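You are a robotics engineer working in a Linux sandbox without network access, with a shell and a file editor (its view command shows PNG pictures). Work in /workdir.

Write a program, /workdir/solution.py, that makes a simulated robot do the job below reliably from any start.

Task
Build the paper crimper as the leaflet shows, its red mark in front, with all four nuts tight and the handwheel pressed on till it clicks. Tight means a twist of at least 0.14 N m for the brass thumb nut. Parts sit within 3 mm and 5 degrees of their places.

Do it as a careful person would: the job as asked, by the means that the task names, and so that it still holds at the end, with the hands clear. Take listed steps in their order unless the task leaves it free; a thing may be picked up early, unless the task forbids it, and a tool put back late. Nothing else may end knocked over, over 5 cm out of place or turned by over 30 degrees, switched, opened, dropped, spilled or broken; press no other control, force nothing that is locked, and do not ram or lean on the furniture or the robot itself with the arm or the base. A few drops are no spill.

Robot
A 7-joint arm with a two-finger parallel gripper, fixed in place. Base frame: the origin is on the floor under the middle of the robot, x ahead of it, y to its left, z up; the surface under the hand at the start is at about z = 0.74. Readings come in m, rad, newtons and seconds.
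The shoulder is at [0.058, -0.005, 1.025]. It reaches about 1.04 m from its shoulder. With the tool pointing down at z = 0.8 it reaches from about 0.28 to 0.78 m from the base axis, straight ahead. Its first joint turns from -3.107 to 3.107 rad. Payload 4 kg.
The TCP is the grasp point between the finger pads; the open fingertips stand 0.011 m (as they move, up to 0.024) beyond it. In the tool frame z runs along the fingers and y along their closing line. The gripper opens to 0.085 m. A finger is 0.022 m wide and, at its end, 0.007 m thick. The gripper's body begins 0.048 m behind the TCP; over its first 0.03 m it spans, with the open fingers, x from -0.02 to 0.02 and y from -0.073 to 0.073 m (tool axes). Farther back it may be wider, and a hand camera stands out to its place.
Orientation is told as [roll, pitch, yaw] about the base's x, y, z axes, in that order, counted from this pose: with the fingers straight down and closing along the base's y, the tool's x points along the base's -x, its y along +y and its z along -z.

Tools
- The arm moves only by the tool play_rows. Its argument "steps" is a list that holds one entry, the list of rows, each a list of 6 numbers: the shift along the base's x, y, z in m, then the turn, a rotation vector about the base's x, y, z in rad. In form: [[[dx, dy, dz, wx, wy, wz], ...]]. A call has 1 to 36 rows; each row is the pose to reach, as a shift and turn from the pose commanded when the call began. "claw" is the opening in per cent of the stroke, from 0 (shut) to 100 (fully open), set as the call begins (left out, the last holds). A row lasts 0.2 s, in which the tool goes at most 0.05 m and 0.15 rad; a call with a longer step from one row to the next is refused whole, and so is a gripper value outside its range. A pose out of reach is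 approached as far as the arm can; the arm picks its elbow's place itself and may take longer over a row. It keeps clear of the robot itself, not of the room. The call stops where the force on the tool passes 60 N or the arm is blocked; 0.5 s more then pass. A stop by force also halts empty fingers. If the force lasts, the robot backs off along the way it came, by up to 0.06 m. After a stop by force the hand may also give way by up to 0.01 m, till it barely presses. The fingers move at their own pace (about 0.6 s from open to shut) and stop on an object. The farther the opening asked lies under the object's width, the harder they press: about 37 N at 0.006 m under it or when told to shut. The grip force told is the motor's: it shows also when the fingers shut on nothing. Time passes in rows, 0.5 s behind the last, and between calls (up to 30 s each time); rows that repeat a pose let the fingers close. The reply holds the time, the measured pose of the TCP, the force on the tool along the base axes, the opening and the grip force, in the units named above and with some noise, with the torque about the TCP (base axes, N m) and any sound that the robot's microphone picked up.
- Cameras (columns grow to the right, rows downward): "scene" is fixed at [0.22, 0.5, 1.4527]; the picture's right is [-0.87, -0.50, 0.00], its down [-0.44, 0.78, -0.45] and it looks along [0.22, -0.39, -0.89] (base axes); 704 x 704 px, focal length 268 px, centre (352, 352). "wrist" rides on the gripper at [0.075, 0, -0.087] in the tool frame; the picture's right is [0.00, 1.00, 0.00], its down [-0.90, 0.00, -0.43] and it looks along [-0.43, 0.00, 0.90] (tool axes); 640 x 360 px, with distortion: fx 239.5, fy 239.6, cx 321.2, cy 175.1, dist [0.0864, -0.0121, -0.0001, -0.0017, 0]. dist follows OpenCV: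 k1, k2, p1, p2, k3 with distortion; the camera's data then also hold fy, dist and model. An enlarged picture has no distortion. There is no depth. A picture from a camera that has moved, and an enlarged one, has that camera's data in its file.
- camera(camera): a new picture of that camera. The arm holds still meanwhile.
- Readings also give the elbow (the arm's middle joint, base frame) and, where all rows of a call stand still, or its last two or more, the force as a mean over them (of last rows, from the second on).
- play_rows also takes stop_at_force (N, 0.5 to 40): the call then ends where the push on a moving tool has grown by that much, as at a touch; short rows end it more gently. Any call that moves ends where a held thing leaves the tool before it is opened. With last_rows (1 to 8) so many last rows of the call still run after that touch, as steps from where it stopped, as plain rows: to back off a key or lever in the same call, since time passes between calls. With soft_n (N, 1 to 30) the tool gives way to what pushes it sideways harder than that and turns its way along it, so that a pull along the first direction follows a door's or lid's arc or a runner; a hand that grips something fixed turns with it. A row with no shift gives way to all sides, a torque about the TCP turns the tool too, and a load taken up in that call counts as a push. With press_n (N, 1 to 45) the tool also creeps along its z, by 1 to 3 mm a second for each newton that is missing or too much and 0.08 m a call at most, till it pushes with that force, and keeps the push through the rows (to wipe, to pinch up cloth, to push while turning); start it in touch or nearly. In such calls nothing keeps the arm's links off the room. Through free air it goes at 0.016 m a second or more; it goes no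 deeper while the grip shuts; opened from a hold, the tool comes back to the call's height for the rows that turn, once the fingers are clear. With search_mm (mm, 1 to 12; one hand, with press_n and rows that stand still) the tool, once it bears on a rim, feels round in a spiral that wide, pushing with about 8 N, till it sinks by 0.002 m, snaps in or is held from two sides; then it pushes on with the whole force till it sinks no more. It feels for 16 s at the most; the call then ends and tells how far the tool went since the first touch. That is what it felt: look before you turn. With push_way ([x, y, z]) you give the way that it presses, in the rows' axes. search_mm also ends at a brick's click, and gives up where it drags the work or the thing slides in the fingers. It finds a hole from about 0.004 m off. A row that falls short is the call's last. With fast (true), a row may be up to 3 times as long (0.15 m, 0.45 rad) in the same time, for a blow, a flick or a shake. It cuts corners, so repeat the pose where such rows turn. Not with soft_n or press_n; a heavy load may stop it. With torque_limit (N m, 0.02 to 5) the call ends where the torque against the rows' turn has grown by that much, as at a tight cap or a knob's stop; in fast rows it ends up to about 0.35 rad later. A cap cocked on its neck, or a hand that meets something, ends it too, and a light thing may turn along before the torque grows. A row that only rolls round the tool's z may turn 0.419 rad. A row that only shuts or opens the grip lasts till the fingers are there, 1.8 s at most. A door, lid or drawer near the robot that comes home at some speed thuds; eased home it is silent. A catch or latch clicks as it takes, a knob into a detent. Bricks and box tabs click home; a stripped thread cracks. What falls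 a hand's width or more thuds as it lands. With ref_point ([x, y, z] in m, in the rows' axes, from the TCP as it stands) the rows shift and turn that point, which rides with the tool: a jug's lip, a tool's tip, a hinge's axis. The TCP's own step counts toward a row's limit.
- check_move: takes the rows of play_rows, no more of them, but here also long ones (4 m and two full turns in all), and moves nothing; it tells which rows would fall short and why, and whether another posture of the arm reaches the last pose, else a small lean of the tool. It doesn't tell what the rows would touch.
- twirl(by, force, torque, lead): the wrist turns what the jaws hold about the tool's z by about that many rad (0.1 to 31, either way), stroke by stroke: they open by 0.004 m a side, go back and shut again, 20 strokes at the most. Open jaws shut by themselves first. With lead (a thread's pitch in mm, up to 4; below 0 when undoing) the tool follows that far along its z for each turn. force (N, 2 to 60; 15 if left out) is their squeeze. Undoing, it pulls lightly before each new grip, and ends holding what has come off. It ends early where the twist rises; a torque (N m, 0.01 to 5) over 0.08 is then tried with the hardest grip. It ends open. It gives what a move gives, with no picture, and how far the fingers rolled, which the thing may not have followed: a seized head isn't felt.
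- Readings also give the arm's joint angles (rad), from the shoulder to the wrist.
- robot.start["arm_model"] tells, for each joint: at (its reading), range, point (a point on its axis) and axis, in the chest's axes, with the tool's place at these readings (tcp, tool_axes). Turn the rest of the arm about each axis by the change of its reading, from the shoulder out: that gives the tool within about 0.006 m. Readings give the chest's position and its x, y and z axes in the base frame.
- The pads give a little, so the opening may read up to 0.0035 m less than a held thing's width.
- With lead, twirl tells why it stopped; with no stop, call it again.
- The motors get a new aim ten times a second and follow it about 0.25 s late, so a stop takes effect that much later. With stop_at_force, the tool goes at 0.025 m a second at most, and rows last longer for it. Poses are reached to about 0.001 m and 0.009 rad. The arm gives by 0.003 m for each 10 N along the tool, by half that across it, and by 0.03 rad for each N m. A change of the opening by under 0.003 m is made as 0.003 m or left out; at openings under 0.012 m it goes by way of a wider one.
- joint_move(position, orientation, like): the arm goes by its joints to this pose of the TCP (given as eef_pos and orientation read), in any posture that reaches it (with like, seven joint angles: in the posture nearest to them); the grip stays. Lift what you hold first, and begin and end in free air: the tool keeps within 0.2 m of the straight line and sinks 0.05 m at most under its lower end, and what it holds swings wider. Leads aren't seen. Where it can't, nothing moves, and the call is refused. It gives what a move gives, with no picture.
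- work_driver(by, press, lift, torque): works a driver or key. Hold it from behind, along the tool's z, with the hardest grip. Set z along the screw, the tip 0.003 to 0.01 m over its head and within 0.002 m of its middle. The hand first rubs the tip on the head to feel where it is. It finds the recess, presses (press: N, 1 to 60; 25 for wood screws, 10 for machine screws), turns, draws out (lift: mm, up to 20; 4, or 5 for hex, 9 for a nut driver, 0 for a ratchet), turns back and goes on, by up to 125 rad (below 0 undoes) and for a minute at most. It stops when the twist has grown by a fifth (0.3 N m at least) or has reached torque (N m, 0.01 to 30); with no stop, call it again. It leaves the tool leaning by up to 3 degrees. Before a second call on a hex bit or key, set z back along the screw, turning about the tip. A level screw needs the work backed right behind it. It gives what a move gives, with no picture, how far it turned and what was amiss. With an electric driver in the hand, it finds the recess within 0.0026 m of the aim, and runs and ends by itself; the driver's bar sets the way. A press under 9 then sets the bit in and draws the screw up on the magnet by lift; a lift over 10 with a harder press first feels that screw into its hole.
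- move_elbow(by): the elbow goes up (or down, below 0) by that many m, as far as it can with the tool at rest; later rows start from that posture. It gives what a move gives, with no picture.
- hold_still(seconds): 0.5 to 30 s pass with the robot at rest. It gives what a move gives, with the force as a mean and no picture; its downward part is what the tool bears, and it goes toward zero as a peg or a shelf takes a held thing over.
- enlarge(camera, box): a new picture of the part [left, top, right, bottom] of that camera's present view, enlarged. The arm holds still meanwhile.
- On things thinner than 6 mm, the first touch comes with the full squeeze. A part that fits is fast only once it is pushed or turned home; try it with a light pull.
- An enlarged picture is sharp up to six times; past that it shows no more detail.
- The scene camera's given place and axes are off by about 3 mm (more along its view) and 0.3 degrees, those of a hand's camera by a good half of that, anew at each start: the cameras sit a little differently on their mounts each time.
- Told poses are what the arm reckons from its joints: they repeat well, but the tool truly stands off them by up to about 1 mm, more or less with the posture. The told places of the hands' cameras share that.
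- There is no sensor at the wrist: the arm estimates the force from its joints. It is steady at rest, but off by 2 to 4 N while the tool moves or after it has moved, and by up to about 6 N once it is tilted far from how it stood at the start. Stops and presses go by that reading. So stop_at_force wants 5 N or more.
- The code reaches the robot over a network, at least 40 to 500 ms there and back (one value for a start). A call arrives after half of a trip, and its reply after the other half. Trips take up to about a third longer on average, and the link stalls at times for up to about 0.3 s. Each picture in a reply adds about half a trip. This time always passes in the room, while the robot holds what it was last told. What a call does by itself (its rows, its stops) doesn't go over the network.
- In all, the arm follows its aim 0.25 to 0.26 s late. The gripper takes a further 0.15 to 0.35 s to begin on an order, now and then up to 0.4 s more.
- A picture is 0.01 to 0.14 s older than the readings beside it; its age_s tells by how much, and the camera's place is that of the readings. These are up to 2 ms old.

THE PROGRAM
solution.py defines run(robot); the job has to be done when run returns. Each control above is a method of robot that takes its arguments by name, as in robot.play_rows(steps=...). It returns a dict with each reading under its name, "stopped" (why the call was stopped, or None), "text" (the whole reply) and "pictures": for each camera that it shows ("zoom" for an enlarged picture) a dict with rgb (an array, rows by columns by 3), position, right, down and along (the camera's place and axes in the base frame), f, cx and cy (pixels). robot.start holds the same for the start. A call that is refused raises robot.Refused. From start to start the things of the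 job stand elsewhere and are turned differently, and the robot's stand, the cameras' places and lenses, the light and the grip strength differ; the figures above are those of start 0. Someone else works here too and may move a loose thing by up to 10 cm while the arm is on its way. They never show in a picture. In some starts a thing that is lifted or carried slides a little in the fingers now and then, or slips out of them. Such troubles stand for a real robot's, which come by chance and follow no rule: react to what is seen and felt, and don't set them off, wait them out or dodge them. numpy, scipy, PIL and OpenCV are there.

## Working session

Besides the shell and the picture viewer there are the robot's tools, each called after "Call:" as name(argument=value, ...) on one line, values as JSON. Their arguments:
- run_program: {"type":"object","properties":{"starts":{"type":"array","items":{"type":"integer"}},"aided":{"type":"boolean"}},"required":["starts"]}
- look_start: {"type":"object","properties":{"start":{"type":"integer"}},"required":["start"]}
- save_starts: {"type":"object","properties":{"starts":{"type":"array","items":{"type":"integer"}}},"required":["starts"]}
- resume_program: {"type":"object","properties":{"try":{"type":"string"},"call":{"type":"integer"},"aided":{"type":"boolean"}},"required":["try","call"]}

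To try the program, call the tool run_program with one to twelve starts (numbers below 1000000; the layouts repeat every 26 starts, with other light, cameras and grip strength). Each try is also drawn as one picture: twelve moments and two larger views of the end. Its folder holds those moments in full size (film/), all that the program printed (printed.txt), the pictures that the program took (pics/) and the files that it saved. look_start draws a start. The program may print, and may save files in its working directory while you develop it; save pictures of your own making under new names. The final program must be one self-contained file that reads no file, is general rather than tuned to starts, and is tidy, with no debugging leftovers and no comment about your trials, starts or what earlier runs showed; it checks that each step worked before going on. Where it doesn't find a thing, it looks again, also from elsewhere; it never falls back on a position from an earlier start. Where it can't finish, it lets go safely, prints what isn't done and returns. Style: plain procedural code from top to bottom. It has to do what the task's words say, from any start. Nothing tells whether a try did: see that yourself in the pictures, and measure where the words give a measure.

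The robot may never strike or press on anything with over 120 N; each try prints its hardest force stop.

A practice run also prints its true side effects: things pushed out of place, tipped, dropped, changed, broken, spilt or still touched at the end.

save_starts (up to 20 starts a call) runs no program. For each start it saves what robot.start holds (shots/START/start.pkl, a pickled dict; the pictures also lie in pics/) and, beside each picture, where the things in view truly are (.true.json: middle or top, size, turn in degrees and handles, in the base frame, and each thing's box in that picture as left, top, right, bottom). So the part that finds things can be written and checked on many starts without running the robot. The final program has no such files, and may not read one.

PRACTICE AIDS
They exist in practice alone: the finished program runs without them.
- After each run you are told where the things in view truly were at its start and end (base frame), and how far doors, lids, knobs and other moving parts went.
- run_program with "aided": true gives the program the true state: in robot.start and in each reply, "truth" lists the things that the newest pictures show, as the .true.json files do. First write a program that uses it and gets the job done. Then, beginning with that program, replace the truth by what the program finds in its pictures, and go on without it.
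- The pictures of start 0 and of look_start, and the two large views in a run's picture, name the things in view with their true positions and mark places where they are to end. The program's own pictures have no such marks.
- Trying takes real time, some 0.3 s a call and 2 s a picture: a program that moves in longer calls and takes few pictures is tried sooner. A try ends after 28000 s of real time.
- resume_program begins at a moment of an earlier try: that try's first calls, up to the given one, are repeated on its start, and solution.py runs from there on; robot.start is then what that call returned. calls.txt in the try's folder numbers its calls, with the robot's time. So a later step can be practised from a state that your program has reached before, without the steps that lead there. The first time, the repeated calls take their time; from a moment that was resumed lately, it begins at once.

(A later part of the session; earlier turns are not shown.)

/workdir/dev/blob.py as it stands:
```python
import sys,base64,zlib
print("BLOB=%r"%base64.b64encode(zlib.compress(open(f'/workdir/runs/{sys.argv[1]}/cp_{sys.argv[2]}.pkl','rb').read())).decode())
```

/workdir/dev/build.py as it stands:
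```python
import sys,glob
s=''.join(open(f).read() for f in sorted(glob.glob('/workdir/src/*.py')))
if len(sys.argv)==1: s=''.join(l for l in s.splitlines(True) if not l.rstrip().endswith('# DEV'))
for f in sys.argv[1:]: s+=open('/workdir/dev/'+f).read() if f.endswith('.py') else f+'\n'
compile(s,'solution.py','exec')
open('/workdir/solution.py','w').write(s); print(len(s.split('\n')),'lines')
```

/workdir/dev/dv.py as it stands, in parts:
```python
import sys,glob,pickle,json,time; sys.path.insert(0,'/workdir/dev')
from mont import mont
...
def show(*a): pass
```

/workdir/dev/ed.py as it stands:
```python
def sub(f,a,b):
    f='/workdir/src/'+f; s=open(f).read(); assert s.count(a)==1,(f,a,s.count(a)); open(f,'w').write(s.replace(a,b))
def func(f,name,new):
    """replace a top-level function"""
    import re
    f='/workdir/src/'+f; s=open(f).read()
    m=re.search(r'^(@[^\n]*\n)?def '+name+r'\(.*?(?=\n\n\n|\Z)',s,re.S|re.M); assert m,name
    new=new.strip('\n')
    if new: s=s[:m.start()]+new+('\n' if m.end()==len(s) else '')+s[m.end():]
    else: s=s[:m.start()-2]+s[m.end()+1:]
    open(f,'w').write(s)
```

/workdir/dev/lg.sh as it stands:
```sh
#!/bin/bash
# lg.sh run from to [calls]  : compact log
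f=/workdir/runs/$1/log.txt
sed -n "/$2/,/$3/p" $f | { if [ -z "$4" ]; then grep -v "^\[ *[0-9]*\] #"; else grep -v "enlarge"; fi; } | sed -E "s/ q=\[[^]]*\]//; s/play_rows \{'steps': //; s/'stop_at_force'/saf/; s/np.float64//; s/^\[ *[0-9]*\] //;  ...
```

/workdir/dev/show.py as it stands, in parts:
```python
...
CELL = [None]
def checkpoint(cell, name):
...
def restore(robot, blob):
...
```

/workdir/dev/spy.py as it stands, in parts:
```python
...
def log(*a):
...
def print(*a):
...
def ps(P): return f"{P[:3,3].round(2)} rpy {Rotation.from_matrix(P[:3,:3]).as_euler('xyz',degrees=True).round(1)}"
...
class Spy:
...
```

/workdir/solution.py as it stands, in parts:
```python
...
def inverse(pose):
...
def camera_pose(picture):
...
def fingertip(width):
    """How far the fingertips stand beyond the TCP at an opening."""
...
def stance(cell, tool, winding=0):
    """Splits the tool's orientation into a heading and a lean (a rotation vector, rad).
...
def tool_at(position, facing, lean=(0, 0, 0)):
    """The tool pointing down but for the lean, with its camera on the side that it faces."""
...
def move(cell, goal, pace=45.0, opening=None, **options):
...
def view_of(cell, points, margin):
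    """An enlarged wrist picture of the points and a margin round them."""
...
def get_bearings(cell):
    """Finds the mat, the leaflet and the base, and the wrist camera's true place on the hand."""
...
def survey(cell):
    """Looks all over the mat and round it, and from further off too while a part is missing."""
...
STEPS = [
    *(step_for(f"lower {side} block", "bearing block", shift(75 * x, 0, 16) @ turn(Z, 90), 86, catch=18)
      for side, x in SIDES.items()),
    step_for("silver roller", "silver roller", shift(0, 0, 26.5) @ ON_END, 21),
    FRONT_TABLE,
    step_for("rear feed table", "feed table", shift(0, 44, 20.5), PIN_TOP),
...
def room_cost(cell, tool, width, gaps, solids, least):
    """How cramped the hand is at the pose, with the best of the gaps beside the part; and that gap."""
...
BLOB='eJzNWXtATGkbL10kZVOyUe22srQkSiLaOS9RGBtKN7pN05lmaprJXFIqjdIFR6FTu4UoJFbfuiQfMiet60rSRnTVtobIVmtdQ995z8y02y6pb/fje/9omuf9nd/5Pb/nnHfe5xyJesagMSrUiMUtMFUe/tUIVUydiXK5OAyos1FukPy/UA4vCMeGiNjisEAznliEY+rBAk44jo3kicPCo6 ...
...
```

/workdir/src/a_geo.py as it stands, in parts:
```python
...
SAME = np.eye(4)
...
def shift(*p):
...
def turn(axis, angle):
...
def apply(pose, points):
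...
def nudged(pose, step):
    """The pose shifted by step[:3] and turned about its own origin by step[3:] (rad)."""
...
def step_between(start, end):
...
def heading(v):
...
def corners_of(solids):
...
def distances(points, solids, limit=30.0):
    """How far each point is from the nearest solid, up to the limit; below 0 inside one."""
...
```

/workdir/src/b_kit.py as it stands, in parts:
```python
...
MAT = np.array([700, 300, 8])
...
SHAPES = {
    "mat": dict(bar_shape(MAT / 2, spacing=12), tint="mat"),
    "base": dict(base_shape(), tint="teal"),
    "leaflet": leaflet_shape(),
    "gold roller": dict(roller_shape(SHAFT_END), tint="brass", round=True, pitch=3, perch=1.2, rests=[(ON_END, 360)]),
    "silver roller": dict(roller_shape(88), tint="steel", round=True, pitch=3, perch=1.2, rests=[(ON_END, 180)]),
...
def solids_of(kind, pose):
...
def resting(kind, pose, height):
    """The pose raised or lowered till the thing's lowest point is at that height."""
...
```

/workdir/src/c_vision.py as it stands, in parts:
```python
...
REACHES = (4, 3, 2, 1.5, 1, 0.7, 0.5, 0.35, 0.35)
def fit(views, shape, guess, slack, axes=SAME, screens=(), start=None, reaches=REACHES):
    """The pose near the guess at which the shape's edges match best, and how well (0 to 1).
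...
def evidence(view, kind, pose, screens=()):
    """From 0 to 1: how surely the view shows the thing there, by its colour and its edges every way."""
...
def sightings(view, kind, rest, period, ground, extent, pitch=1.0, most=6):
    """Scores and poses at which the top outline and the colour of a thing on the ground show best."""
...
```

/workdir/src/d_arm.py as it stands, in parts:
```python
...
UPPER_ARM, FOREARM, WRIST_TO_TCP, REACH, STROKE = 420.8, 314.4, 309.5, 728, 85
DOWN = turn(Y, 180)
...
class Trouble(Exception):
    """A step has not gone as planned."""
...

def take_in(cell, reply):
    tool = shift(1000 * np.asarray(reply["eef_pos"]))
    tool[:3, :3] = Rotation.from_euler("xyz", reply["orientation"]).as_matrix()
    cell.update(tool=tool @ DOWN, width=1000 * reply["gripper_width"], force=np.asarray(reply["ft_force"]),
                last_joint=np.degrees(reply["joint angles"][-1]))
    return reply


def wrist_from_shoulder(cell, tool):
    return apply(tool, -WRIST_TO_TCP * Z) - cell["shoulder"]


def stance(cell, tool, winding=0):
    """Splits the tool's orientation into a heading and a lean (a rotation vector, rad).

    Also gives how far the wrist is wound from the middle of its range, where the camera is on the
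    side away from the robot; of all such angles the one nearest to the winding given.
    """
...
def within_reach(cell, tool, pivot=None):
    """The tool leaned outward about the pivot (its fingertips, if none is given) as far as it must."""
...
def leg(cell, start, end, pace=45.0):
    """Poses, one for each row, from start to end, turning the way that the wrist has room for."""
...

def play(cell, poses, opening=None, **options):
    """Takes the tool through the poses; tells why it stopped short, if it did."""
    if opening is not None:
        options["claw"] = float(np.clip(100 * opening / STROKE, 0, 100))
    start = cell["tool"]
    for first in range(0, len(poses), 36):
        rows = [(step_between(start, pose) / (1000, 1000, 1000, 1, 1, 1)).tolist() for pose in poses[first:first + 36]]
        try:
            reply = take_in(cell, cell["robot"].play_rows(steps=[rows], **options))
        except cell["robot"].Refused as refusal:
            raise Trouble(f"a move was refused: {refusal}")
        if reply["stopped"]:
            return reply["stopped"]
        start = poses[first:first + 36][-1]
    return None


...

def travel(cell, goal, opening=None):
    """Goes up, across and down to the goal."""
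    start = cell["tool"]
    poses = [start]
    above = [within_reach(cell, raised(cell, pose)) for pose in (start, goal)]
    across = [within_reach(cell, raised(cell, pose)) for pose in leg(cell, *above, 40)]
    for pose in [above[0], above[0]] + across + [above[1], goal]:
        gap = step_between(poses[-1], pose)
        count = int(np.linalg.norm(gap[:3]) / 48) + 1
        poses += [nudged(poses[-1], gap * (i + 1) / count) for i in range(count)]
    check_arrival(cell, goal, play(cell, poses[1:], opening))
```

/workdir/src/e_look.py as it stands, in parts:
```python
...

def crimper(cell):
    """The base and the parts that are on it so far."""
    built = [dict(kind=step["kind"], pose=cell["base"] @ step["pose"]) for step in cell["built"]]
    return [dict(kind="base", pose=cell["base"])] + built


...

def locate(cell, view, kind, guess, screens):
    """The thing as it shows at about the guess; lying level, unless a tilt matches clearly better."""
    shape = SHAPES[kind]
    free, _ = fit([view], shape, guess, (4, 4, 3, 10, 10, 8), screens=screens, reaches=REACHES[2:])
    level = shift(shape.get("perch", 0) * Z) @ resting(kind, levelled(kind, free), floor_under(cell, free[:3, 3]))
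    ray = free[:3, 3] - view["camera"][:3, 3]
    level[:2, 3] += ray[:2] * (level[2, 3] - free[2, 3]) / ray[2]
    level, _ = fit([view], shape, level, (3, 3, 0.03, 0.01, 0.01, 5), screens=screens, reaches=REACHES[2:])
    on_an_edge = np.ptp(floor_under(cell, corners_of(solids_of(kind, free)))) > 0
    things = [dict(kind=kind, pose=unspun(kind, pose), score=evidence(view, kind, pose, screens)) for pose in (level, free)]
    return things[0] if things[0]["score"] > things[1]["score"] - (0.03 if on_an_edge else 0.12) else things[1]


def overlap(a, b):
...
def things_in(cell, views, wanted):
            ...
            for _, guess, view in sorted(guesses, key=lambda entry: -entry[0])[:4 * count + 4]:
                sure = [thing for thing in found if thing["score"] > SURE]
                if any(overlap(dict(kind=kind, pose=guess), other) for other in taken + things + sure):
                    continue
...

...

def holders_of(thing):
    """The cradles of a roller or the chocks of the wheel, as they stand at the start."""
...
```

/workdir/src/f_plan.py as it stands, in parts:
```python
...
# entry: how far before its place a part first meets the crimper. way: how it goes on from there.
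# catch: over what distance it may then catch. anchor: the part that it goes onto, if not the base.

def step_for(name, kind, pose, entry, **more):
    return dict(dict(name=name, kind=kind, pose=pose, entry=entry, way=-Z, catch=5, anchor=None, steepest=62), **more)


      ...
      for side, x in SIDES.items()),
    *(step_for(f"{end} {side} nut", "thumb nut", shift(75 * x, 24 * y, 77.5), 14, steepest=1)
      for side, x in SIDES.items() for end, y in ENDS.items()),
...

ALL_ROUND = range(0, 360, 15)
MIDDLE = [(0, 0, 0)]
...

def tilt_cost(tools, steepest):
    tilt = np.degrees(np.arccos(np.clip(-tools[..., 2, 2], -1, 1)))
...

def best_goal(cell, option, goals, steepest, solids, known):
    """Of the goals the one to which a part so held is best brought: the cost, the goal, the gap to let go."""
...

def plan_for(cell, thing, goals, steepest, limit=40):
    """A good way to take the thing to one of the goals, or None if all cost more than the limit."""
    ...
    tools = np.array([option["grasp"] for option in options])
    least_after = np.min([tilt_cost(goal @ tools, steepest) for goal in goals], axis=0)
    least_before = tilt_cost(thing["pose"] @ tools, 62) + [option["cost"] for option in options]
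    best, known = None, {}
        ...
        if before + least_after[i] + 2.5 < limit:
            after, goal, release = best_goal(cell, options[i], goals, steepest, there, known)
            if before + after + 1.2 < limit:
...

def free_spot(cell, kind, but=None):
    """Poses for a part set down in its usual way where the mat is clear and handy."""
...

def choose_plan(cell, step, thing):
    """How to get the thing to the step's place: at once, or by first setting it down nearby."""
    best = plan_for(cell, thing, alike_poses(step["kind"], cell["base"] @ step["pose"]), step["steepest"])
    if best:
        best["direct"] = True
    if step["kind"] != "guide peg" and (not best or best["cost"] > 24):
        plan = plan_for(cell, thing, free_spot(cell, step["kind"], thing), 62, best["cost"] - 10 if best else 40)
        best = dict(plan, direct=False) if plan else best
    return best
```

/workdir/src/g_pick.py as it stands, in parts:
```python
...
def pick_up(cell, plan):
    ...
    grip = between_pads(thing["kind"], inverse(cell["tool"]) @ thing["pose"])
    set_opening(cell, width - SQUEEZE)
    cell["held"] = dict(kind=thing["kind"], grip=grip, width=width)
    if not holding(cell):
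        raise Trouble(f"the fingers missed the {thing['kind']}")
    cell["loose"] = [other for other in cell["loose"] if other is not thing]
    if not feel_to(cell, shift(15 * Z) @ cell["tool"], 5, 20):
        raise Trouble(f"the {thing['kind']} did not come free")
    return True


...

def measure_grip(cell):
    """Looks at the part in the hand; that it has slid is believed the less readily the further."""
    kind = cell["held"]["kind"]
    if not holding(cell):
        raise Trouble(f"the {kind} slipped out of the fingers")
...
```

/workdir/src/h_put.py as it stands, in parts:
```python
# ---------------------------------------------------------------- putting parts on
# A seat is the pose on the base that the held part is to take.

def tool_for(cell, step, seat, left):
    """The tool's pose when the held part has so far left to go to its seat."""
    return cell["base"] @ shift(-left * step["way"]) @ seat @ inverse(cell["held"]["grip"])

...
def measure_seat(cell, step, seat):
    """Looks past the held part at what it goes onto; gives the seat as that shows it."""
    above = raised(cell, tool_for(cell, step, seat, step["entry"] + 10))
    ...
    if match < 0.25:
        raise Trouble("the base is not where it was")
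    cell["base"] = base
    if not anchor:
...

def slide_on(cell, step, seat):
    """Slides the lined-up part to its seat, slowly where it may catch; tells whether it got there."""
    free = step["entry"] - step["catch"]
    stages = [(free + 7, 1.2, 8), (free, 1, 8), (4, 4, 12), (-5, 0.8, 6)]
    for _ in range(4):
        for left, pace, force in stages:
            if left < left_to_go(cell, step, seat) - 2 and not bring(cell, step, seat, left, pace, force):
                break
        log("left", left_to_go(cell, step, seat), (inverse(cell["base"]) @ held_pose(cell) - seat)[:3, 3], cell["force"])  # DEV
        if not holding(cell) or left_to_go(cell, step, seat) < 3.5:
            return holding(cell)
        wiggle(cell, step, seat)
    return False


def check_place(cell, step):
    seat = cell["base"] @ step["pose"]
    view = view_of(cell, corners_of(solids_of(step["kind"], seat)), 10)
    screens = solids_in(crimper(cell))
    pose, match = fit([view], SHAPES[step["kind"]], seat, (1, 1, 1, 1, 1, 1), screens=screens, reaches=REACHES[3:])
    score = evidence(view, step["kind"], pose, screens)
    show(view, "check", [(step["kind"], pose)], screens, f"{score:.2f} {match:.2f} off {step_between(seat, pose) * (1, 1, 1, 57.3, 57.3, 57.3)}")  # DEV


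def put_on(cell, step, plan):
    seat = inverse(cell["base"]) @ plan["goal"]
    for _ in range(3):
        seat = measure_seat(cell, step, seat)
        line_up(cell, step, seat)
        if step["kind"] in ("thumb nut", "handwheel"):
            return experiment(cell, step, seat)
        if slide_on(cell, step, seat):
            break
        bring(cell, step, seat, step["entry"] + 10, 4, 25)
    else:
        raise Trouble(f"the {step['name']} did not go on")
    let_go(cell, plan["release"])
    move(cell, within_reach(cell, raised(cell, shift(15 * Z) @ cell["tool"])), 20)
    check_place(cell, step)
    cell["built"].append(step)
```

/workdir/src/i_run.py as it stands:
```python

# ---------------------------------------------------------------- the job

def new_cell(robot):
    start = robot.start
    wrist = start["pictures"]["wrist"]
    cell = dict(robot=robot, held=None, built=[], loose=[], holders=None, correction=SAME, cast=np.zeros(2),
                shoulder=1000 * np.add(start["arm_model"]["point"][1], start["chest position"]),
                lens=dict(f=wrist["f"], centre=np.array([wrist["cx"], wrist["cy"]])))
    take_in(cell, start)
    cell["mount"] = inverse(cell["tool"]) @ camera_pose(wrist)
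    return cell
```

```bash
cd /workdir && cp -r src /tmp/src_bak1 && cat > /tmp/p1.py <<'EOF'
import sys; sys.path.insert(0,'/workdir/dev')
from ed import sub, func

# ---- arm
func('d_arm.py','take_in','''
def take_in(cell, reply):
    tool = shift(1000 * np.asarray(reply["eef_pos"]))
    tool[:3, :3] = Rotation.from_euler("xyz", reply["orientation"]).as_matrix()
    cell.update(tool=tool @ DOWN, width=1000 * reply["gripper_width"], force=np.asarray(reply["ft_force"]),
                last_joint=np.degrees(reply["joint angles"][-1]))
    cell["heard"] += [row for row in reply.get("text", "").splitlines() if row.startswith("heard")]
    return reply


def command(cell, name, **arguments):
    """Has the robot move; tells why it stopped short, if it did."""
    try:
        return take_in(cell, getattr(cell["robot"], name)(**arguments))["stopped"]
    except cell["robot"].Refused as refusal:
        raise Trouble(f"a move was refused: {refusal}")
''')
func('d_arm.py','play','''
def play(cell, poses, opening=None, **options):
    """Takes the tool through the poses; tells why it stopped short, if it did."""
    if opening is not None:
        options["claw"] = float(np.clip(100 * opening / STROKE, 0, 100))
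    start = cell["tool"]
    for first in range(0, len(poses), 36):
        rows = [(step_between(start, pose) / (1000, 1000, 1000, 1, 1, 1)).tolist() for pose in poses[first:first + 36]]
        stopped = command(cell, "play_rows", steps=[rows], **options)
        if stopped:
            return stopped
        start = poses[first:first + 36][-1]
    return None
''')
func('d_arm.py','set_opening','''
def feel_to(cell, goal, pace, force, pivot=None):
    """Goes to the goal unless the hand meets that force; tells whether it went all the way."""
    poses = [within_reach(cell, pose, pivot) for pose in leg(cell, cell["tool"], goal, pace)]
    return not play(cell, poses, stop_at_force=force)


def set_opening(cell, opening):
    play(cell, [cell["tool"]], opening)
''')
func('d_arm.py','travel','''
def travel(cell, goal, opening=None):
    """Goes up, across and, feeling its way, down to the goal."""
    start = cell["tool"]
    poses = [start]
    above = [within_reach(cell, raised(cell, pose)) for pose in (start, goal)]
    across = [within_reach(cell, raised(cell, pose)) for pose in leg(cell, *above, 40)]
    for pose in [above[0], above[0]] + across + [above[1]]:
        gap = step_between(poses[-1], pose)
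        count = int(np.linalg.norm(gap[:3]) / 48) + 1
        poses += [nudged(poses[-1], gap * (i + 1) / count) for i in range(count)]
    check_arrival(cell, above[1], play(cell, poses[1:], opening))
    if above[1][2, 3] > goal[2, 3] + 1:
        check_arrival(cell, goal, not feel_to(cell, goal, 5, 15) and "something is in the way")
''')
func('g_pick.py','feel_to','')

# ---- looking
sub('e_look.py','''    free, _ = fit([view], shape, guess, (4, 4, 3, 10, 10, 8), screens=screens, reaches=REACHES[2:])
    level = shift(shape.get("perch", 0) * Z) @ resting(kind, levelled(kind, free), floor_under(cell, free[:3, 3]))
    ray = free[:3, 3] - view["camera"][:3, 3]
    level[:2, 3] += ray[:2] * (level[2, 3] - free[2, 3]) / ray[2]
    level, _ = fit([view], shape, level, (3, 3, 0.03, 0.01, 0.01, 5), screens=screens, reaches=REACHES[2:])
    on_an_edge = np.ptp(floor_under(cell, corners_of(solids_of(kind, free)))) > 0
    things = [dict(kind=kind, pose=unspun(kind, pose), score=evidence(view, kind, pose, screens)) for pose in (level, free)]
    return things[0] if things[0]["score"] > things[1]["score"] - (0.03 if on_an_edge else 0.12) else things[1]
''','''    free, _ = fit([view], shape, guess, (4, 4, 3, 10, 10, 8), screens=screens, reaches=REACHES[2:])
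    level = resting(kind, levelled(kind, free), floor_under(cell, free[:3, 3]) + shape.get("perch", 0))
    level = along_sight(view, shift((free - level)[2, 3] * Z) @ level, (level - free)[2, 3])
    level, _ = fit([view], shape, level, (3, 3, 0.03, 0.01, 0.01, 5), screens=screens, reaches=REACHES[2:])
    corners = corners_of(solids_of(kind, free))
    floor = floor_under(cell, corners)
    free = along_sight(view, free, max(0, np.median(floor) - corners[:, 2].min()) if np.ptp(floor) == 0 else 0)
    things = [dict(kind=kind, pose=unspun(kind, pose), score=evidence(view, kind, pose, screens)) for pose in (level, free)]
    return things[0] if things[0]["score"] > things[1]["score"] - (0.03 if np.ptp(floor) else 0.12) else things[1]
''')
sub('e_look.py','''def locate(cell''','''def along_sight(view, pose, rise):
    """The pose shifted along the line of sight till it is that much higher."""
    ray = pose[:3, 3] - view["camera"][:3, 3]
    return shift(ray * rise / ray[2]) @ pose


def locate(cell''')
sub('e_look.py','''                sure = [thing for thing in found if thing["score"] > SURE]
''','''                guess = along_sight(view, guess, floor_under(cell, guess[:3, 3]) - cell["mat"][2, 3])
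                sure = [thing for thing in found if thing["score"] > SURE]
''')
sub('e_look.py','''def crimper(cell):
    """The base and the parts that are on it so far."""
    built = [dict(kind=step["kind"], pose=cell["base"] @ step["pose"]) for step in cell["built"]]
    return [dict(kind="base", pose=cell["base"])] + built
''','''def crimper(cell, base=None):
    """The base and the parts that are on it so far."""
    base = cell["base"] if base is None else base
    return [dict(kind="base", pose=base)] + [dict(kind=step["kind"], pose=base @ step["pose"]) for step in cell["built"]]
''')
sub('e_look.py','''def holders_of(thing)''','''def find_base(cell):
    """Finds the base afresh, wherever nearby it may have been pushed."""
    for distance in (360, 300, 300):
        before, views, found = cell["base"], [], []
        for angle in (-50, 50):
            travel(cell, viewpoint(cell, before[:3, 3], distance, heading(before[:, 3]) + angle))
            views.append(wrist_view(cell, ABOVE_FINGERS))
            if cell["held"]:
                views[-1]["screens"] += solids_of(cell["held"]["kind"], cell["tool"] @ cell["held"]["grip"])
        guesses = [pose for view in views for _, pose in sightings(view, "base", SAME, 180, cell["mat"], MAT[:2] / 2 + 120, 2.5, 3)]
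        for guess in [before] + guesses:
            guess = guess @ turn(Z, 0 if guess[:, 0] @ before[:, 0] > 0 else 180)
            for slack, reaches in (((8, 8, 0.1, 0.01, 0.01, 3), (8, 6, 4, 3)), ((2, 2, 0.1, 0.01, 0.01, 1), REACHES[2:-2])):
                guess, match = fit(views, SHAPES["base"], guess, slack, screens=solids_in(crimper(cell, guess)[1:]), reaches=reaches)
            found.append((match, guess))
        match, cell["base"] = max(found, key=lambda pair: pair[0])
        for view in views: show(view, "refind", [("base", cell["base"])], solids_in(crimper(cell)[1:]), f"{match:.2f} {[round(m, 2) for m, _ in found]} change {step_between(before, cell['base'])}")  # DEV
        if match > 0.35 and np.linalg.norm((cell["base"] - before)[:3, 3]) < 15:
            return
    raise Trouble("the base was not found again")


def holders_of(thing)''')

# ---- planning
sub('f_plan.py','''# catch: over what distance it may then catch. anchor: the part that it goes onto, if not the base.

def step_for(name, kind, pose, entry, **more):
    return dict(dict(name=name, kind=kind, pose=pose, entry=entry, way=-Z, catch=5, anchor=None, steepest=62), **more)
''','''# catch: over what distance it may then catch. thread: how much of the way it has to be screwed.
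# anchor: the part that it goes onto, if not the base.

def step_for(name, kind, pose, entry, **more):
    return dict(dict(name=name, kind=kind, pose=pose, entry=entry, way=-Z, catch=5, thread=0, anchor=None), **more)
''')
sub('f_plan.py','14, steepest=1)','14, thread=6)')
sub('f_plan.py','''ALL_ROUND = range''','''STEEPEST = 62
ALL_ROUND = range''')
func('f_plan.py','tilt_cost','''
def tilt_cost(tools):
    tilt = np.degrees(np.arccos(np.clip(-tools[..., 2, 2], -1, 1)))
    return np.where(tilt <= STEEPEST, (tilt / 22) ** 2 + tilt / 30, np.inf)
''')
s=open('/workdir/src/f_plan.py').read()
s=s.replace('option, goals, steepest, solids','option, goals, solids').replace('tilt_cost(tools, steepest)','tilt_cost(tools)').replace('thing, goals, steepest, limit=40','thing, goals, limit=40').replace('tilt_cost(goal @ tools, steepest)','tilt_cost(goal @ tools)').replace('@ tools, 62)','@ tools)').replace('goals, steepest, there','goals, there')
open('/workdir/src/f_plan.py','w').write(s)
func('f_plan.py','free_spot','''
def free_spot(cell, kind, rest, but=None):
    """Poses, turned every way, for a part set down in that rest where the mat is clear and handy."""
    spots = apply(cell["mat"], list(itertools.product(range(-290, 291, 10), range(-90, 91, 10), [6])))
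    room = distances(spots, obstacles(cell, but), 120.0)
    spot = spots[np.argmax(room - 0.2 * np.abs(np.linalg.norm(spots[:, :2], axis=1) - 520))]
    return [resting(kind, shift(spot) @ turn(Z, angle) @ rest, cell["mat"][2, 3]) for angle in range(0, 360, 30)]
''')
func('f_plan.py','choose_plan','''
def choose_plan(cell, step, thing):
    """How to get the thing to the step's place: at once, or by first setting it down nearby."""
    kind = step["kind"]
    direct = plan_for(cell, thing, alike_poses(kind, cell["base"] @ step["pose"]))
    if direct and direct["cost"] < 24:
        return dict(direct, direct=True)
    flips = alike_poses(kind, SAME)[::len(ALL_ROUND) if "round" in SHAPES[kind] else 1]
    for rest, _ in SHAPES[kind]["rests"][kind == "guide peg":2]:
        goals = [goal @ flip for goal in free_spot(cell, kind, rest, thing) for flip in flips]
        plan = plan_for(cell, thing, goals, direct["cost"] - 10 if direct else 40)
        if plan or direct:
            return dict(plan or direct, direct=not plan)
    return None
''')

# ---- picking
sub('g_pick.py','''    cell["loose"] = [other for other in cell["loose"] if other is not thing]
    if not feel_to(cell, shift(15 * Z) @ cell["tool"], 5, 20):
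        raise Trouble(f"the {thing['kind']} did not come free")
    return True
''','''    cell["loose"] = [other for other in cell["loose"] if other is not thing]
    if not feel_to(cell, shift(15 * Z) @ cell["tool"], 5, 20):
        raise Trouble(f"the {thing['kind']} did not come free")
    return True
''')
EOF
python3 /tmp/p1.py && sed -n 1,12p src/g_pick.py
```

```text
# ---------------------------------------------------------------- picking up and setting down

SQUEEZE = 8


def holding(cell):
    return bool(cell["held"]) and abs(cell["width"] - cell["held"]["width"] + 1.5) < 3


def look_closely(cell, thing, span):
```

```bash
cd /workdir && cat > /tmp/p2.py <<'EOF'
import sys; sys.path.insert(0,'/workdir/dev')
from ed import sub, func
sub('g_pick.py','abs(cell["width"] - cell["held"]["width"] + 1.5) < 3','-6 < cell["width"] - cell["held"]["width"] < 2')
sub('g_pick.py','''    cell["held"] = dict(kind=thing["kind"], grip=grip, width=width)''','''    cell["held"] = dict(kind=thing["kind"], grip=grip, width=width, origin=thing["pose"])''')
sub('g_pick.py','''shift(15 * Z) @ cell["tool"], 5, 20):''','''shift(thing.get("way out", 15 * Z)) @ cell["tool"], 5, 20):''')
func('g_pick.py','fetch','''
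def fetch(cell, step, things):
    """Picks up one of the things, held so that it can be put on; gives the plan for that."""
    for thing in sorted(things, key=lambda thing: -roominess(cell, thing) - 50 * (thing["score"] > SURE)):
        for _ in range(6):
            spot = thing["pose"][:3, 3]
            travel(cell, raised(cell, viewpoint(cell, spot, 200, heading(spot), (0, -0.15, 1))), STROKE)
            look_closely(cell, thing, 10)
            plan = choose_plan(cell, step, thing)
            log("plan", plan and {k: v for k, v in plan.items() if k in ("width", "cost", "gap", "release", "direct")})  # DEV
            if not plan:
                break
            if pick_up(cell, plan):
                if plan["direct"]:
                    return plan
                set_down(cell, plan["goal"])
                thing = cell["loose"][-1]
    raise Trouble(f"no {step['kind']} was found that the hand can take")
''')

sub('h_put.py','''    """Looks past the held part at what it goes onto; gives the seat as that shows it."""''','''    """Looks past the held part at what it goes onto; gives the seat as that shows it, if it does."""''')
sub('h_put.py','''        raise Trouble("the base is not where it was")
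''','''        return None
''')
sub('h_put.py','''    measure_grip(cell)
    if np.linalg.norm((tool_for''','''    measure_grip(cell)
    if room_cost(cell, tool_for(cell, step, seat, 0), cell["held"]["width"], [4], obstacles(cell), -1.5)[1] is None:
        raise Trouble(f"the {step['kind']} has slid too far in the fingers")
    if np.linalg.norm((tool_for''')
func('h_put.py','slide_on','''
def slide_on(cell, step, seat):
    """Slides the lined-up part on, slowly where it may catch; tells whether it went all the way."""
    free, end = step["entry"] - step["catch"], step["thread"]
    stages = [(free + 7, 1.2, 8), (free, 1, 8), (end + 4, 4, 12), (end - 5, 0.8, 6)]
    for _ in range(4):
        for left, pace, force in stages:
            if left < left_to_go(cell, step, seat) - 2 and not bring(cell, step, seat, left, pace, force):
                break
        log("left", left_to_go(cell, step, seat), (inverse(cell["base"]) @ held_pose(cell) - seat)[:3, 3], cell["force"])  # DEV
        if not holding(cell) or left_to_go(cell, step, seat) < end + 3.5:
            return holding(cell)
        wiggle(cell, step, seat)
    return False


def press_home(cell, step, seat):
    """Presses the wheel on, harder each time; tells whether it has clicked or withstands a light pull."""
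    for force in (10, 16, 22):
        if not clicked(cell):
            bring(cell, step, seat, -2 - force / 2.5, 0.5, force)
    return clicked(cell) or not bring(cell, step, seat, 6, 1, 7)


def clicked(cell):
    return any("snap" in sound or "click" in sound for sound in cell["heard"])
''')
func('h_put.py','check_place','')
func('h_put.py','put_on','''
def put_on(cell, step, plan):
    seat = inverse(cell["base"]) @ plan["goal"]
    for _ in range(4):
        measured = measure_seat(cell, step, seat)
        if measured is None:
            find_base(cell)
            continue
        line_up(cell, step, measured)
        cell["heard"] = []
        if slide_on(cell, step, measured) and (step["kind"] != "handwheel" or press_home(cell, step, measured)):
            cell["wheel fast"] = step["kind"] == "handwheel"
            let_go(cell, plan["release"])
            move(cell, within_reach(cell, raised(cell, shift(15 * Z) @ cell["tool"])), 20)
            return
        if not holding(cell) or not bring(cell, step, measured, step["entry"] + 10, 4, 20):
            break
    raise Trouble(f"the {step['name']} did not go on")


def find_on_crimper(cell, step):
    """The step's part as it shows at its place or on the way there; None if it doesn't."""
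    kind, screens = step["kind"], solids_in(crimper(cell))
    seat, way = cell["base"] @ step["pose"], cell["base"][:3, :3] @ step["way"]
    for angle in (None, -50, 50):
        if angle is not None:
            travel(cell, raised(cell, viewpoint(cell, seat[:3, 3], 220, heading(seat[:, 3]) + angle)), STROKE)
        corners = corners_of(solids_of(kind, seat))
        view = view_of(cell, np.vstack([corners, corners - (step["entry"] if angle else step["thread"]) * way]), 10)
        found = []
        for left in range(0, int(step["entry"]) + 1, 3):
            pose, _ = fit([view], SHAPES[kind], shift(-left * way) @ seat, (0.6, 0.6, 1, 1, 1, 1), screens=screens, reaches=REACHES[3:])
            score = evidence(view, kind, pose, screens) - 0.1 * (left > step["thread"])
            left = (seat - pose)[:3, 3] @ way
            found.append({"kind": kind, "pose": pose, "score": score, "left": left, "way out": (left - step["entry"] - 5) * way})
        part = max(found, key=lambda part: part["score"])
        show(view, "check", [(kind, part["pose"])], screens, f"{part['score']:.2f} left {part['left']:.1f} off {step_between(seat, part['pose']) * (1, 1, 1, 57.3, 57.3, 57.3)} {np.array([p['score'] for p in found])}")  # DEV
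        if part["score"] > 0.2:
            return part
    return None


def is_on(cell, step, part):
    return bool(part) and part["left"] < step["thread"] + 3 and (step["kind"] != "handwheel" or cell["wheel fast"])


def tighten(cell, step, nut):
    """Stands the hand upright round the nut on its stud and turns it till the twist is reached."""
    middle = apply(cell["base"], step["pose"][:3, 3] + np.clip(nut["left"], 0, step["thread"]) * Z)
    tool = tool_at(middle + (fingertip(22) - 1.5) * Z, stance(cell, cell["tool"])[0])
    travel(cell, within_reach(cell, shift(16 * Z) @ tool), 32)
    if not feel_to(cell, tool, 2, 8):
        raise Trouble(f"the fingers met something on the way to the {step['name']}")
    for _ in range(5):
        stopped = command(cell, "twirl", by=31, lead=1, force=15, torque=TWIST)
        log("twirl", stopped, cell["robot"].last["text"].splitlines()[11:], "left", (cell["tool"] - tool)[2, 3] + nut["left"])  # DEV
        if stopped:
            break
    feel_to(cell, cell["tool"] @ shift(-28 * Z), 5, 15)
    move(cell, within_reach(cell, raised(cell, shift(15 * Z) @ cell["tool"])), 20)
    nut = find_on_crimper(cell, step)
    if not stopped or not nut or nut["left"] > 2.5:
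        raise Trouble(f"the {step['name']} is not tight")
''')
sub('h_put.py','''# A seat is the pose on the base that the held part is to take.
''','''# A seat is the pose on the base that the held part is to take.

TWIST = 0.2

''')
open('/workdir/src/i_run.py','w').write('''

# ---------------------------------------------------------------- the job

def new_cell(robot):
    start = robot.start
    wrist = start["pictures"]["wrist"]
    cell = dict(robot=robot, held=None, built=[], loose=[], holders=None, heard=[], correction=SAME, cast=np.zeros(2),
                shoulder=1000 * np.add(start["arm_model"]["point"][1], start["chest position"]),
                lens=dict(f=wrist["f"], centre=np.array([wrist["cx"], wrist["cy"]])))
    cell["wheel fast"] = False
    take_in(cell, start)
    cell["mount"] = inverse(cell["tool"]) @ camera_pose(wrist)
    return cell


def free_hand(cell):
    """Empties and raises the hand after a mishap; a part that it still holds is put back."""
    if holding(cell) and feel_to(cell, raised(cell, cell["tool"]), 5, 20):
        try:
            set_down(cell, cell["held"]["origin"])
        except Trouble:
            if holding(cell):
                feel_to(cell, shift(-150 * Z) @ cell["tool"], 3, 6)
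    cell["held"] = None
    if cell["width"] < STROKE - 2:
        set_opening(cell, cell["width"] + 8)
    if raised(cell, cell["tool"])[2, 3] > cell["tool"][2, 3] + 1:
        feel_to(cell, cell["tool"] @ shift(-20 * Z), 5, 15)
        feel_to(cell, raised(cell, cell["tool"]), 5, 20)


def attempt(cell, step, afresh):
    """One try at a step; afresh, it first looks where everything now is."""
    part = None
    if afresh:
        free_hand(cell)
        find_base(cell)
        part = find_on_crimper(cell, step)
    if not part and (afresh or not cell["loose"]):
        survey(cell)
        for t in cell["loose"]: log("   ", t["kind"], ps(t["pose"]), round(t["score"], 2))  # DEV
    if not is_on(cell, step, part):
        things = [part] if part else [thing for thing in cell["loose"] if thing["kind"] == step["kind"]]
        put_on(cell, step, fetch(cell, step, things))
        part = find_on_crimper(cell, step)
        if not is_on(cell, step, part):
            raise Trouble(f"the {step['name']} is not in its place")
    if step["thread"]:
        tighten(cell, step, part)


def carry_out(cell, step):
    checkpoint(cell, len(cell["built"])); log("=====", step["name"])  # DEV
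    for tries in range(6):
        try:
            attempt(cell, step, tries > 0)
            cell["built"].append(step)
            return
        except Trouble as trouble:
            mishap = trouble
            print("TROUBLE", step["name"], trouble); checkpoint(cell, f"{len(cell['built'])}t{tries}")  # DEV
    raise mishap


def run(robot):
    robot = Spy(robot)  # DEV
    cell = new_cell(robot)
    CELL[0] = cell  # DEV
    try:
        get_bearings(cell)
        for step in STEPS:
            carry_out(cell, step)
        print("The paper crimper is built.")
    except Trouble as trouble:
        print(f"Stopped because {trouble}. Not done:", ", ".join(step["name"] for step in STEPS[len(cell["built"]):]))
    if "base" in cell:
        free_hand(cell)
        play(cell, leg(cell, cell["tool"], within_reach(cell, shift(80 * Z) @ cell["tool"])))
''')
EOF
python3 /tmp/p2.py && python3 dev/build.py spy.py show.py && python3 -m pyflakes solution.py 2>/dev/null | head; python3 - <<'EOF'
import re
s=open('/workdir/solution.py').read()
print([m for m in re.findall(r'.*steepest.*',s)])
EOF
ls /tmp/cell*.pkl; df -h /workdir | tail -1; du -sh runs
```

```text
1616 lines
[]
/tmp/cell0.pkl
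/tmp/cell1.pkl
/tmp/cell11.pkl
/tmp/cell2.pkl
/tmp/cell3.pkl
/tmp/cell4.pkl
/tmp/cell5.pkl
/tmp/cell6.pkl
/tmp/cell7.pkl
/tmp/cell8.pkl
/tmp/cell9.pkl
/dev/vda        252G  2.4G   79G   3% /
648M	runs
```

```bash
cd /workdir && (timeout 200 python3 /tmp/t10.py 4 | cut -c1-200) ; cat > dev/e9.py <<'EOF'
def run(robot):
    robot=Spy(robot)
    try:
        cell=restore(robot,BLOB); cell['heard']=[]; cell['wheel fast']=False
        cell['held']=None
        step=STEPS[10]
        feel_to(cell,cell['tool']@shift(-28*Z),5,15)
        move(cell, within_reach(cell, raised(cell, shift(15 * Z) @ cell["tool"])), 20)
        nut=find_on_crimper(cell,step)
        tighten(cell,step,nut); cell['built'].append(step)
        find_base(cell)
        for step in STEPS[15:]+[STEPS[14]]:
            carry_out(cell,step)
    except Exception:
        log(_tb.format_exc()); print(_tb.format_exc()[-300:])
EOF
python3 dev/build.py spy.py show.py "$(python3 dev/blob.py 011_start0 end)" e9.py
```

```text
START 4 
   lower left block: c5 w16 gap7/8 tilt 0/0 wind 73/-10 tip 21  (0s)
   lower right block: c4 w16 gap14/8 tilt 0/0 wind -58/4 tip 16  (0s)
   silver roller: c5 w31 gap14/8 tilt 5/0 wind 86/87 tip 18  (0s)
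   front feed table: c7 w40 gap14/4 tilt 0/0 wind 53/86 tip 34  (2s)
   rear feed table: c9 w40 gap14/4 tilt 5/5 wind 46/90 tip 34  (1s)
   upper left block: c4 w16 gap14/8 tilt 1/0 wind -69/-10 tip 48  (0s)
   upper right block: c7 w70 gap14/8 tilt 5/5 wind 67/-79 tip -11 SETDOWN (0s)
   upper right block: c19 w70 gap14/8 tilt 40/50 wind -56/117 tip 49  (2s)
   gold roller: c5 w31 gap14/8 tilt 11/0 wind 85/87 tip 50  (0s)
   
  left cap: NONE (5s)

   
  right cap: NONE (6s)

   front left nut: c5 w22 gap14/8 tilt 0/0 wind -18/4 tip 75  (0s)
   rear left nut: c5 w22 gap14/8 tilt 0/0 wind -22/5 tip 75  (0s)
   front right nut: c5 w22 gap14/8 tilt 0/0 wind -24/4 tip 75  (0s)
   rear right nut: c5 w22 gap14/8 tilt 0/0 wind -26/4 tip 75  (0s)
   handwheel: c5 w50 gap14/8 tilt 0/0 wind -71/-83 tip 51  (0s)
   left peg: c5 w14 gap14/8 tilt 5/5 wind 8/23 tip 46  (5s)
   
  right peg: NONE (36s)

1632 lines
```

Call:
resume_program(try="011_start0", call=276)

```text
start 0: the program ran to its end; ended at 806 s after 93 calls; force stops 0; side effects: none; picture: runs/013_start0/film.png
truly, at the start (base frame, m): crimper base middle [0.51, 0.336, 0.798], turned 145.0 degrees; bearing block middle [0.146, 0.441, 0.764], turned -162.0 degrees; bearing block middle [0.283, 0.604, 0.764], turned -102.0 degrees; bearing block middle [0.339, 0.53, 0.764], turned -45.0 degrees; bearing block middle [0.226, 0.533, 0.764], turned 138.0 degrees; silver fluted roller middle [0.399, 0.236, 0.765], turned 45.0 degrees; gold fluted roller middle [0.358, 0.186, 0.765], turned 45.0 degrees; feed table middle [0.289, 0.438, 0.768], turned -45.0 degrees; paper guide peg middle [0.494, 0.121, 0.761], turned 48.0 degrees; bearing cap middle [0.561, 0.179, 0.752], turned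 -65.0 degrees; feed table middle [0.231, 0.333, 0.768], turned 63.0 degrees; paper guide peg middle [0.545, 0.052, 0.761], turned -92.0 degrees; bearing cap middle [0.8, 0.149, 0.751], turned 134.0 degrees; brass thumb nut middle [0.692, 0.176, 0.753], turned -45.0 degrees; brass thumb nut middle [0.728, 0.141, 0.753], turned -45.0 degrees; brass thumb nut middle [0.634, 0.131, 0.753], turned -5.0 degrees
truly, at the end (base frame, m): crimper base middle [0.51, 0.336, 0.798], turned 145.0 degrees; bearing block middle [0.571, 0.293, 0.778], turned 145.0 degrees; bearing block middle [0.448, 0.378, 0.778], turned -35.0 degrees; bearing block middle [0.572, 0.293, 0.81], turned -35.0 degrees; bearing block middle [0.448, 0.379, 0.81], turned 145.0 degrees; gold fluted roller middle [0.501, 0.342, 0.82], turned -125.0 degrees; feed table middle [0.534, 0.372, 0.782], turned 145.0 degrees; paper guide peg middle [0.569, 0.348, 0.804], turned 92.0 degrees; bearing cap middle [0.448, 0.379, 0.83], turned -34.0 degrees; feed table middle [0.484, 0.3, 0.782], turned -35.0 degrees; paper guide peg middle [0.5, 0.396, 0.804], turned -77.0 degrees; bearing cap middle [0.572, 0.293, 0.83], turned 145.0 degrees; brass thumb nut middle [0.634, 0.131, 0.753], turned -5.0 degrees; pink handwheel middle [0.423, 0.396, 0.82], turned -124.0 degrees; crimper project board middle [0.445, 0.282, 0.752], turned -45.0 degrees; crimper leaflet middle [0.669, 0.529, 0.873], turned -45.0 degrees
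```

```bash
cd /workdir && W=330 dev/lg.sh 013_start0 "" "zzz" 2>/dev/null | head -5; W=300 dev/lg.sh 013_start0 "#277" "zzz" | head -70; grep twirl runs/013_start0/log.txt | cut -c1-500
```

```text
v001 check [585.22 313.37 842.16] rpy [-0.1 -0.2 145.4] 0.77 left 2.9 off [0.4 -0.3 2.92 0.21 0.08 -0.08] [0.67 0.77 0.21 0.08 0.14]
twirl None ['chest axes: [[1.0, 0.0, 0.0], [0.0, 1.0, 0.0], [0.0, 0.0, 1.0]]', 'fingers rolled: 15.53', 'strokes: 6'] left 1.01
twirl the twist at the wrist rose to the torque asked for ['chest axes: [[1.0, 0.0, 0.0], [0.0, 1.0, 0.0], [0.0, 0.0, 1.0]]', 'fingers rolled: 3.36', 'strokes: 4', 'stopped: the twist at the wrist rose to the torque asked for'] left 0.61
v002 check [585.17 313.36 838.85] rpy [-0.1 -0.2 145.5] 0.73 left -0.4 off [0.35 -0.31 -0.4 0.23 0.12 0.01] [0.73 0.41 0.17 0.14 0.11]
v003 refind [510.18 336.76 761.67] rpy [-0. 0. 145.3] 0.42 [0.42] change [0.77 0.41 -0.08 0. -0. -0. ]
v004 refind [510.18 336.76 761.67] rpy [-0. 0. 145.3] 0.42 [0.42] change [0.77 0.41 -0.08 0. -0. -0. ]
CHECKPOINT 11 call 291
===== left peg
v005 look [494.5 121.06 766.42] rpy [-0. -0. -31.7] 0.85 moved [-3.63 3.83 12.2 ]
plan {'width': 14, 'cost': (4.67), 'gap': 14, 'release': 8, 'direct': True}
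v006 look [494.38 121.28 766.42] rpy [0. -0. -27.] 0.77 moved [-0.12 0.22 0. ]
v007 base [509.92 336.03 761.62] rpy [-0. 0. 145.3] 0.66 change [-0.26 -0.73 -0.05 0. 0. 0.01]
v008 anchor [534.67 372.99 782.11] rpy [-0. 0. 145.4] 0.84 change [-0.26 0.77 -0.01 0. 0. 0.02]
v009 grip [568.56 349.56 880.55] rpy [0.9 -0.2 10.2] 0.63 #3 change [0.65 -0.02 0.03 -0.02 1.04 0. ]
v010 grip [570.05 349.39 831.14] rpy [0.2 0.1 10.2] 0.69 #0 change [0. -0.04 0.02 -0.02 -0.07 0. ]
lined up [-0.23 -0.36 13.36]
left 0.16 [0.12 -0.45 0.16] [-0.9 -0.2 1.3]
v011 check [569.17 348.81 809.17] rpy [-0. 0.1 145.4] 0.83 left -0.4 off [-0.32 0.47 -0.45 -0.05 -0.11 0.03] [0.83 -0.01 -0.02 0.06 0.07]
CHECKPOINT 12 call 317
===== right peg
v012 look [545.39 51.78 766.42] rpy [-0. -0. -35.] 0.87 moved [1.44 0.42 -0. ]
plan {'width': 14, 'cost': (4.14), 'gap': 14, 'release': 8, 'direct': True}
v013 look [545.28 51.85 766.42] rpy [0. -0. -33.8] 0.77 moved [-0.11 0.08 0. ]
v014 base [509.72 335.83 761.5 ] rpy [-0. 0. 145.3] 0.69 change [-0.2 -0.2 -0.11 -0. -0. -0. ]
v015 anchor [534.38 372.47 782.01] rpy [-0. 0. 145.1] 0.73 change [-0.36 0.45 -0. -0. -0. -0.24]
v016 grip [501.38 397.28 880.81] rpy [1.2 -1.4 -19.8] 0.66 #4 change [1.01 -0.05 -0.43 0.02 1.94 -0. ]
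v017 grip [499.81 396.39 831. ] rpy [0. 0.2 -19.8] 0.76 #0 change [-0.01 -0.03 0.03 0.02 -0.14 -0. ]
lined up [0.26 0.04 13.21]
left 0.10 [-0.2 -0.34 0.11] [-1. -0.6 1.9]
v018 check [499.76 396.32 809.59] rpy [-0.1 0.3 145.4] 0.76 left 0.1 off [-0.42 0.42 0.08 -0.1 -0.34 0.03] [0.76 0.57 -0.02 -0.01 -0. ]
CHECKPOINT 13 call 343
===== handwheel
v019 look [562.35 120.8 774.94] rpy [0. 89.9 -44.9] 0.72 moved [0.61 -0.04 2.52]
plan {'width': 50, 'cost': (4.86), 'gap': 14, 'release': 8, 'direct': True}
v020 look [561.08 121.57 772.4 ] rpy [-180. 90. 135.] 0.48 moved [-1.27 0.78 -2.54]
v021 base [510.45 336.31 761.54] rpy [-0. 0. 145.4] 0.71 change [0.74 0.49 0.03 -0. -0. 0.01]
v022 anchor [510.32 336.28 820.04] rpy [-103.3 90. 42. ] 0.45 change [-0.13 -0.03 -0. -0. -0. 0.01]
v023 grip [403.96 409.94 885.53] rpy [119.5 89.8 -95. ] 0.54 #0 change [0.49 0.04 0.07 -0. -0.07 0.02]
v024 grip [404.45 409.92 819.87] rpy [118.2 89.8 -96.3] 0.59 #0 change [0.06 -0. -0. 0. 0.03 -0.01]
lined up [16.55 0.24 -0.01]
left -1.66 [-1.66 0.02 -0.11] [-5.3 3.3 -0.6]
v025 check [424.37 395.89 820.93] rpy [177.8 88.7 -36.9] 0.42 left -0.3 off [0.31 -0.11 0.89 -0.78 -1.03 0. ] [0.42 0.05 -0.03 -0.04 -0.05]
[   182] #283 twirl {'by': 31, 'lead': 1, 'force': 15, 'torque': 0.2} -> t=632.4 p=[585.2 313.6 863. ] o=[-0.5  0.3 32.7] F=[-1.5, 0.5, 0.7] M=[0.04, -0.18, -0.13] w=32.0 g=0.1 q=[0.803, 0.922, 0.592, 1.108, -0.476, 1.244, -2.822]  ['mean force: [-1.52, 0.42, 0.61]', 'fingers rolled: 15.533', 'strokes: 6']
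[   182] twirl None ['chest axes: [[1.0, 0.0, 0.0], [0.0, 1.0, 0.0], [0.0, 0.0, 1.0]]', 'fingers rolled: 15.533', 'strokes: 6'] left 1.0170802552751819
[   258] #284 twirl {'by': 31, 'lead': 1, 'force': 15, 'torque': 0.2} -> t=666.9 p=[585.2 313.5 862.6] o=[   0.3   -0.1 -164. ] F=[-0.9, 0.0, 0.3] M=[0.04, -0.17, 0.0] w=32.0 g=0.0 q=[0.508, 0.878, -0.066, 1.093, 0.059, 1.176, -0.293] the twist at the wrist rose to the torque asked for ['mean force: [-0.93, 0.03, 0.26]', 'fingers rolled: 3.368', 'strokes: 4', 'stopped: the twist at the wrist rose to the torque asked for']
[   258] twirl the twist at the wrist rose to the torque asked for ['chest axes: [[1.0, 0.0, 0.0], [0.0, 1.0, 0.0], [0.0, 0.0, 1.0]]', 'fingers rolled: 3.368', 'strokes: 4', 'stopped: the twist at the wrist rose to the torque asked for'] left 0.6170802552752046
```

View /workdir/runs/013_start0/film.png

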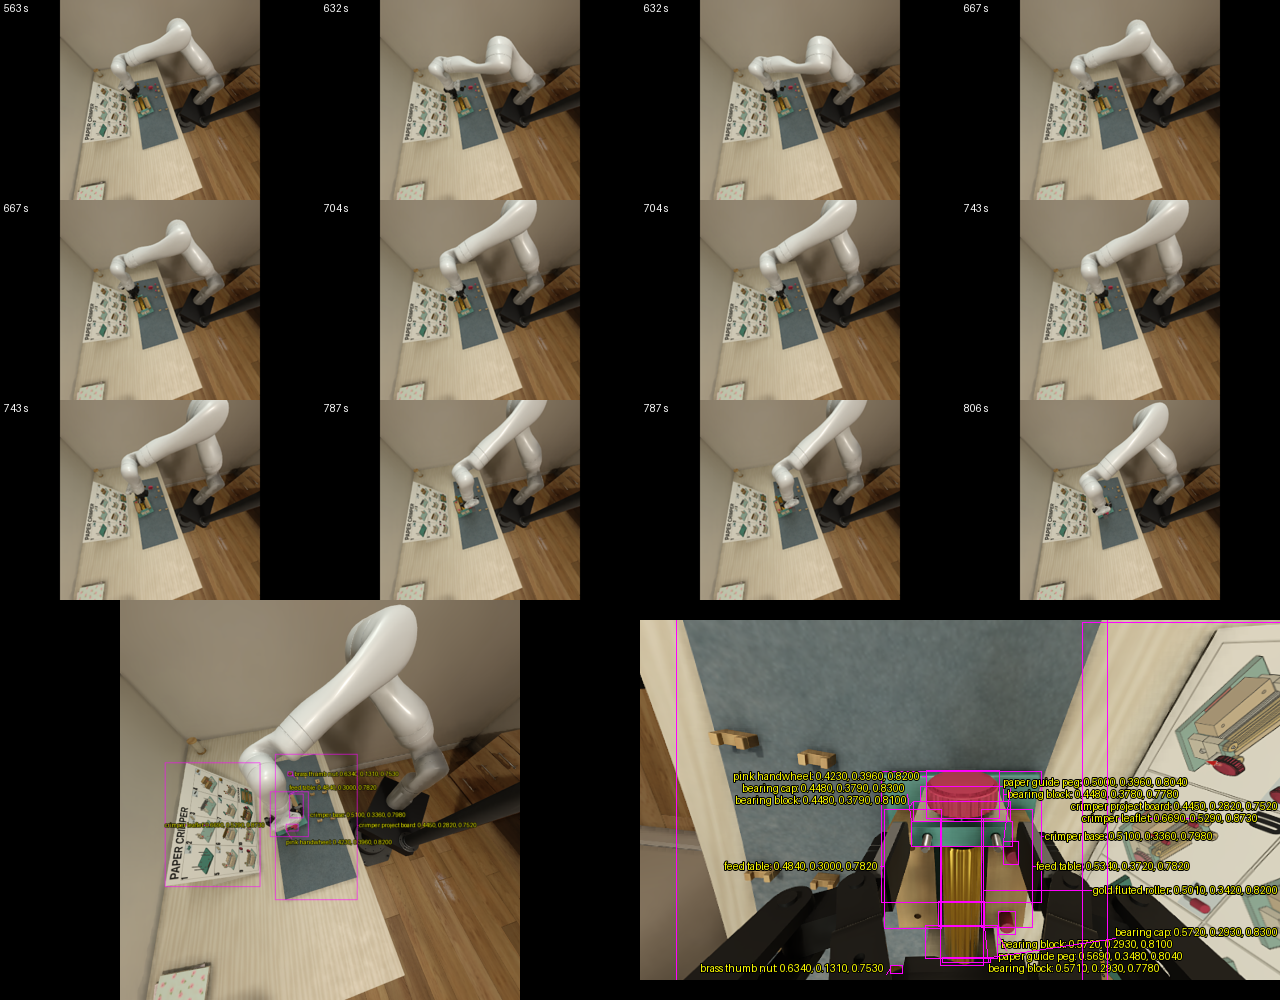

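```bash
cd /workdir && python3 - <<'EOF'
import sys; sys.path.insert(0,'/workdir/dev')
from ed import sub
sub('h_put.py','''        log("twirl", stopped, cell["robot"].last["text"].splitlines()[11:], "left"''','''        log("twirl", stopped, cell["robot"].last["text"].splitlines()[12:14], "left"''')
sub('h_put.py','''    if not stopped or not nut or''','''    if "torque asked" not in (stopped or "") or not nut or''')
EOF
python3 dev/build.py spy.py show.py
```

```text
1616 lines
```

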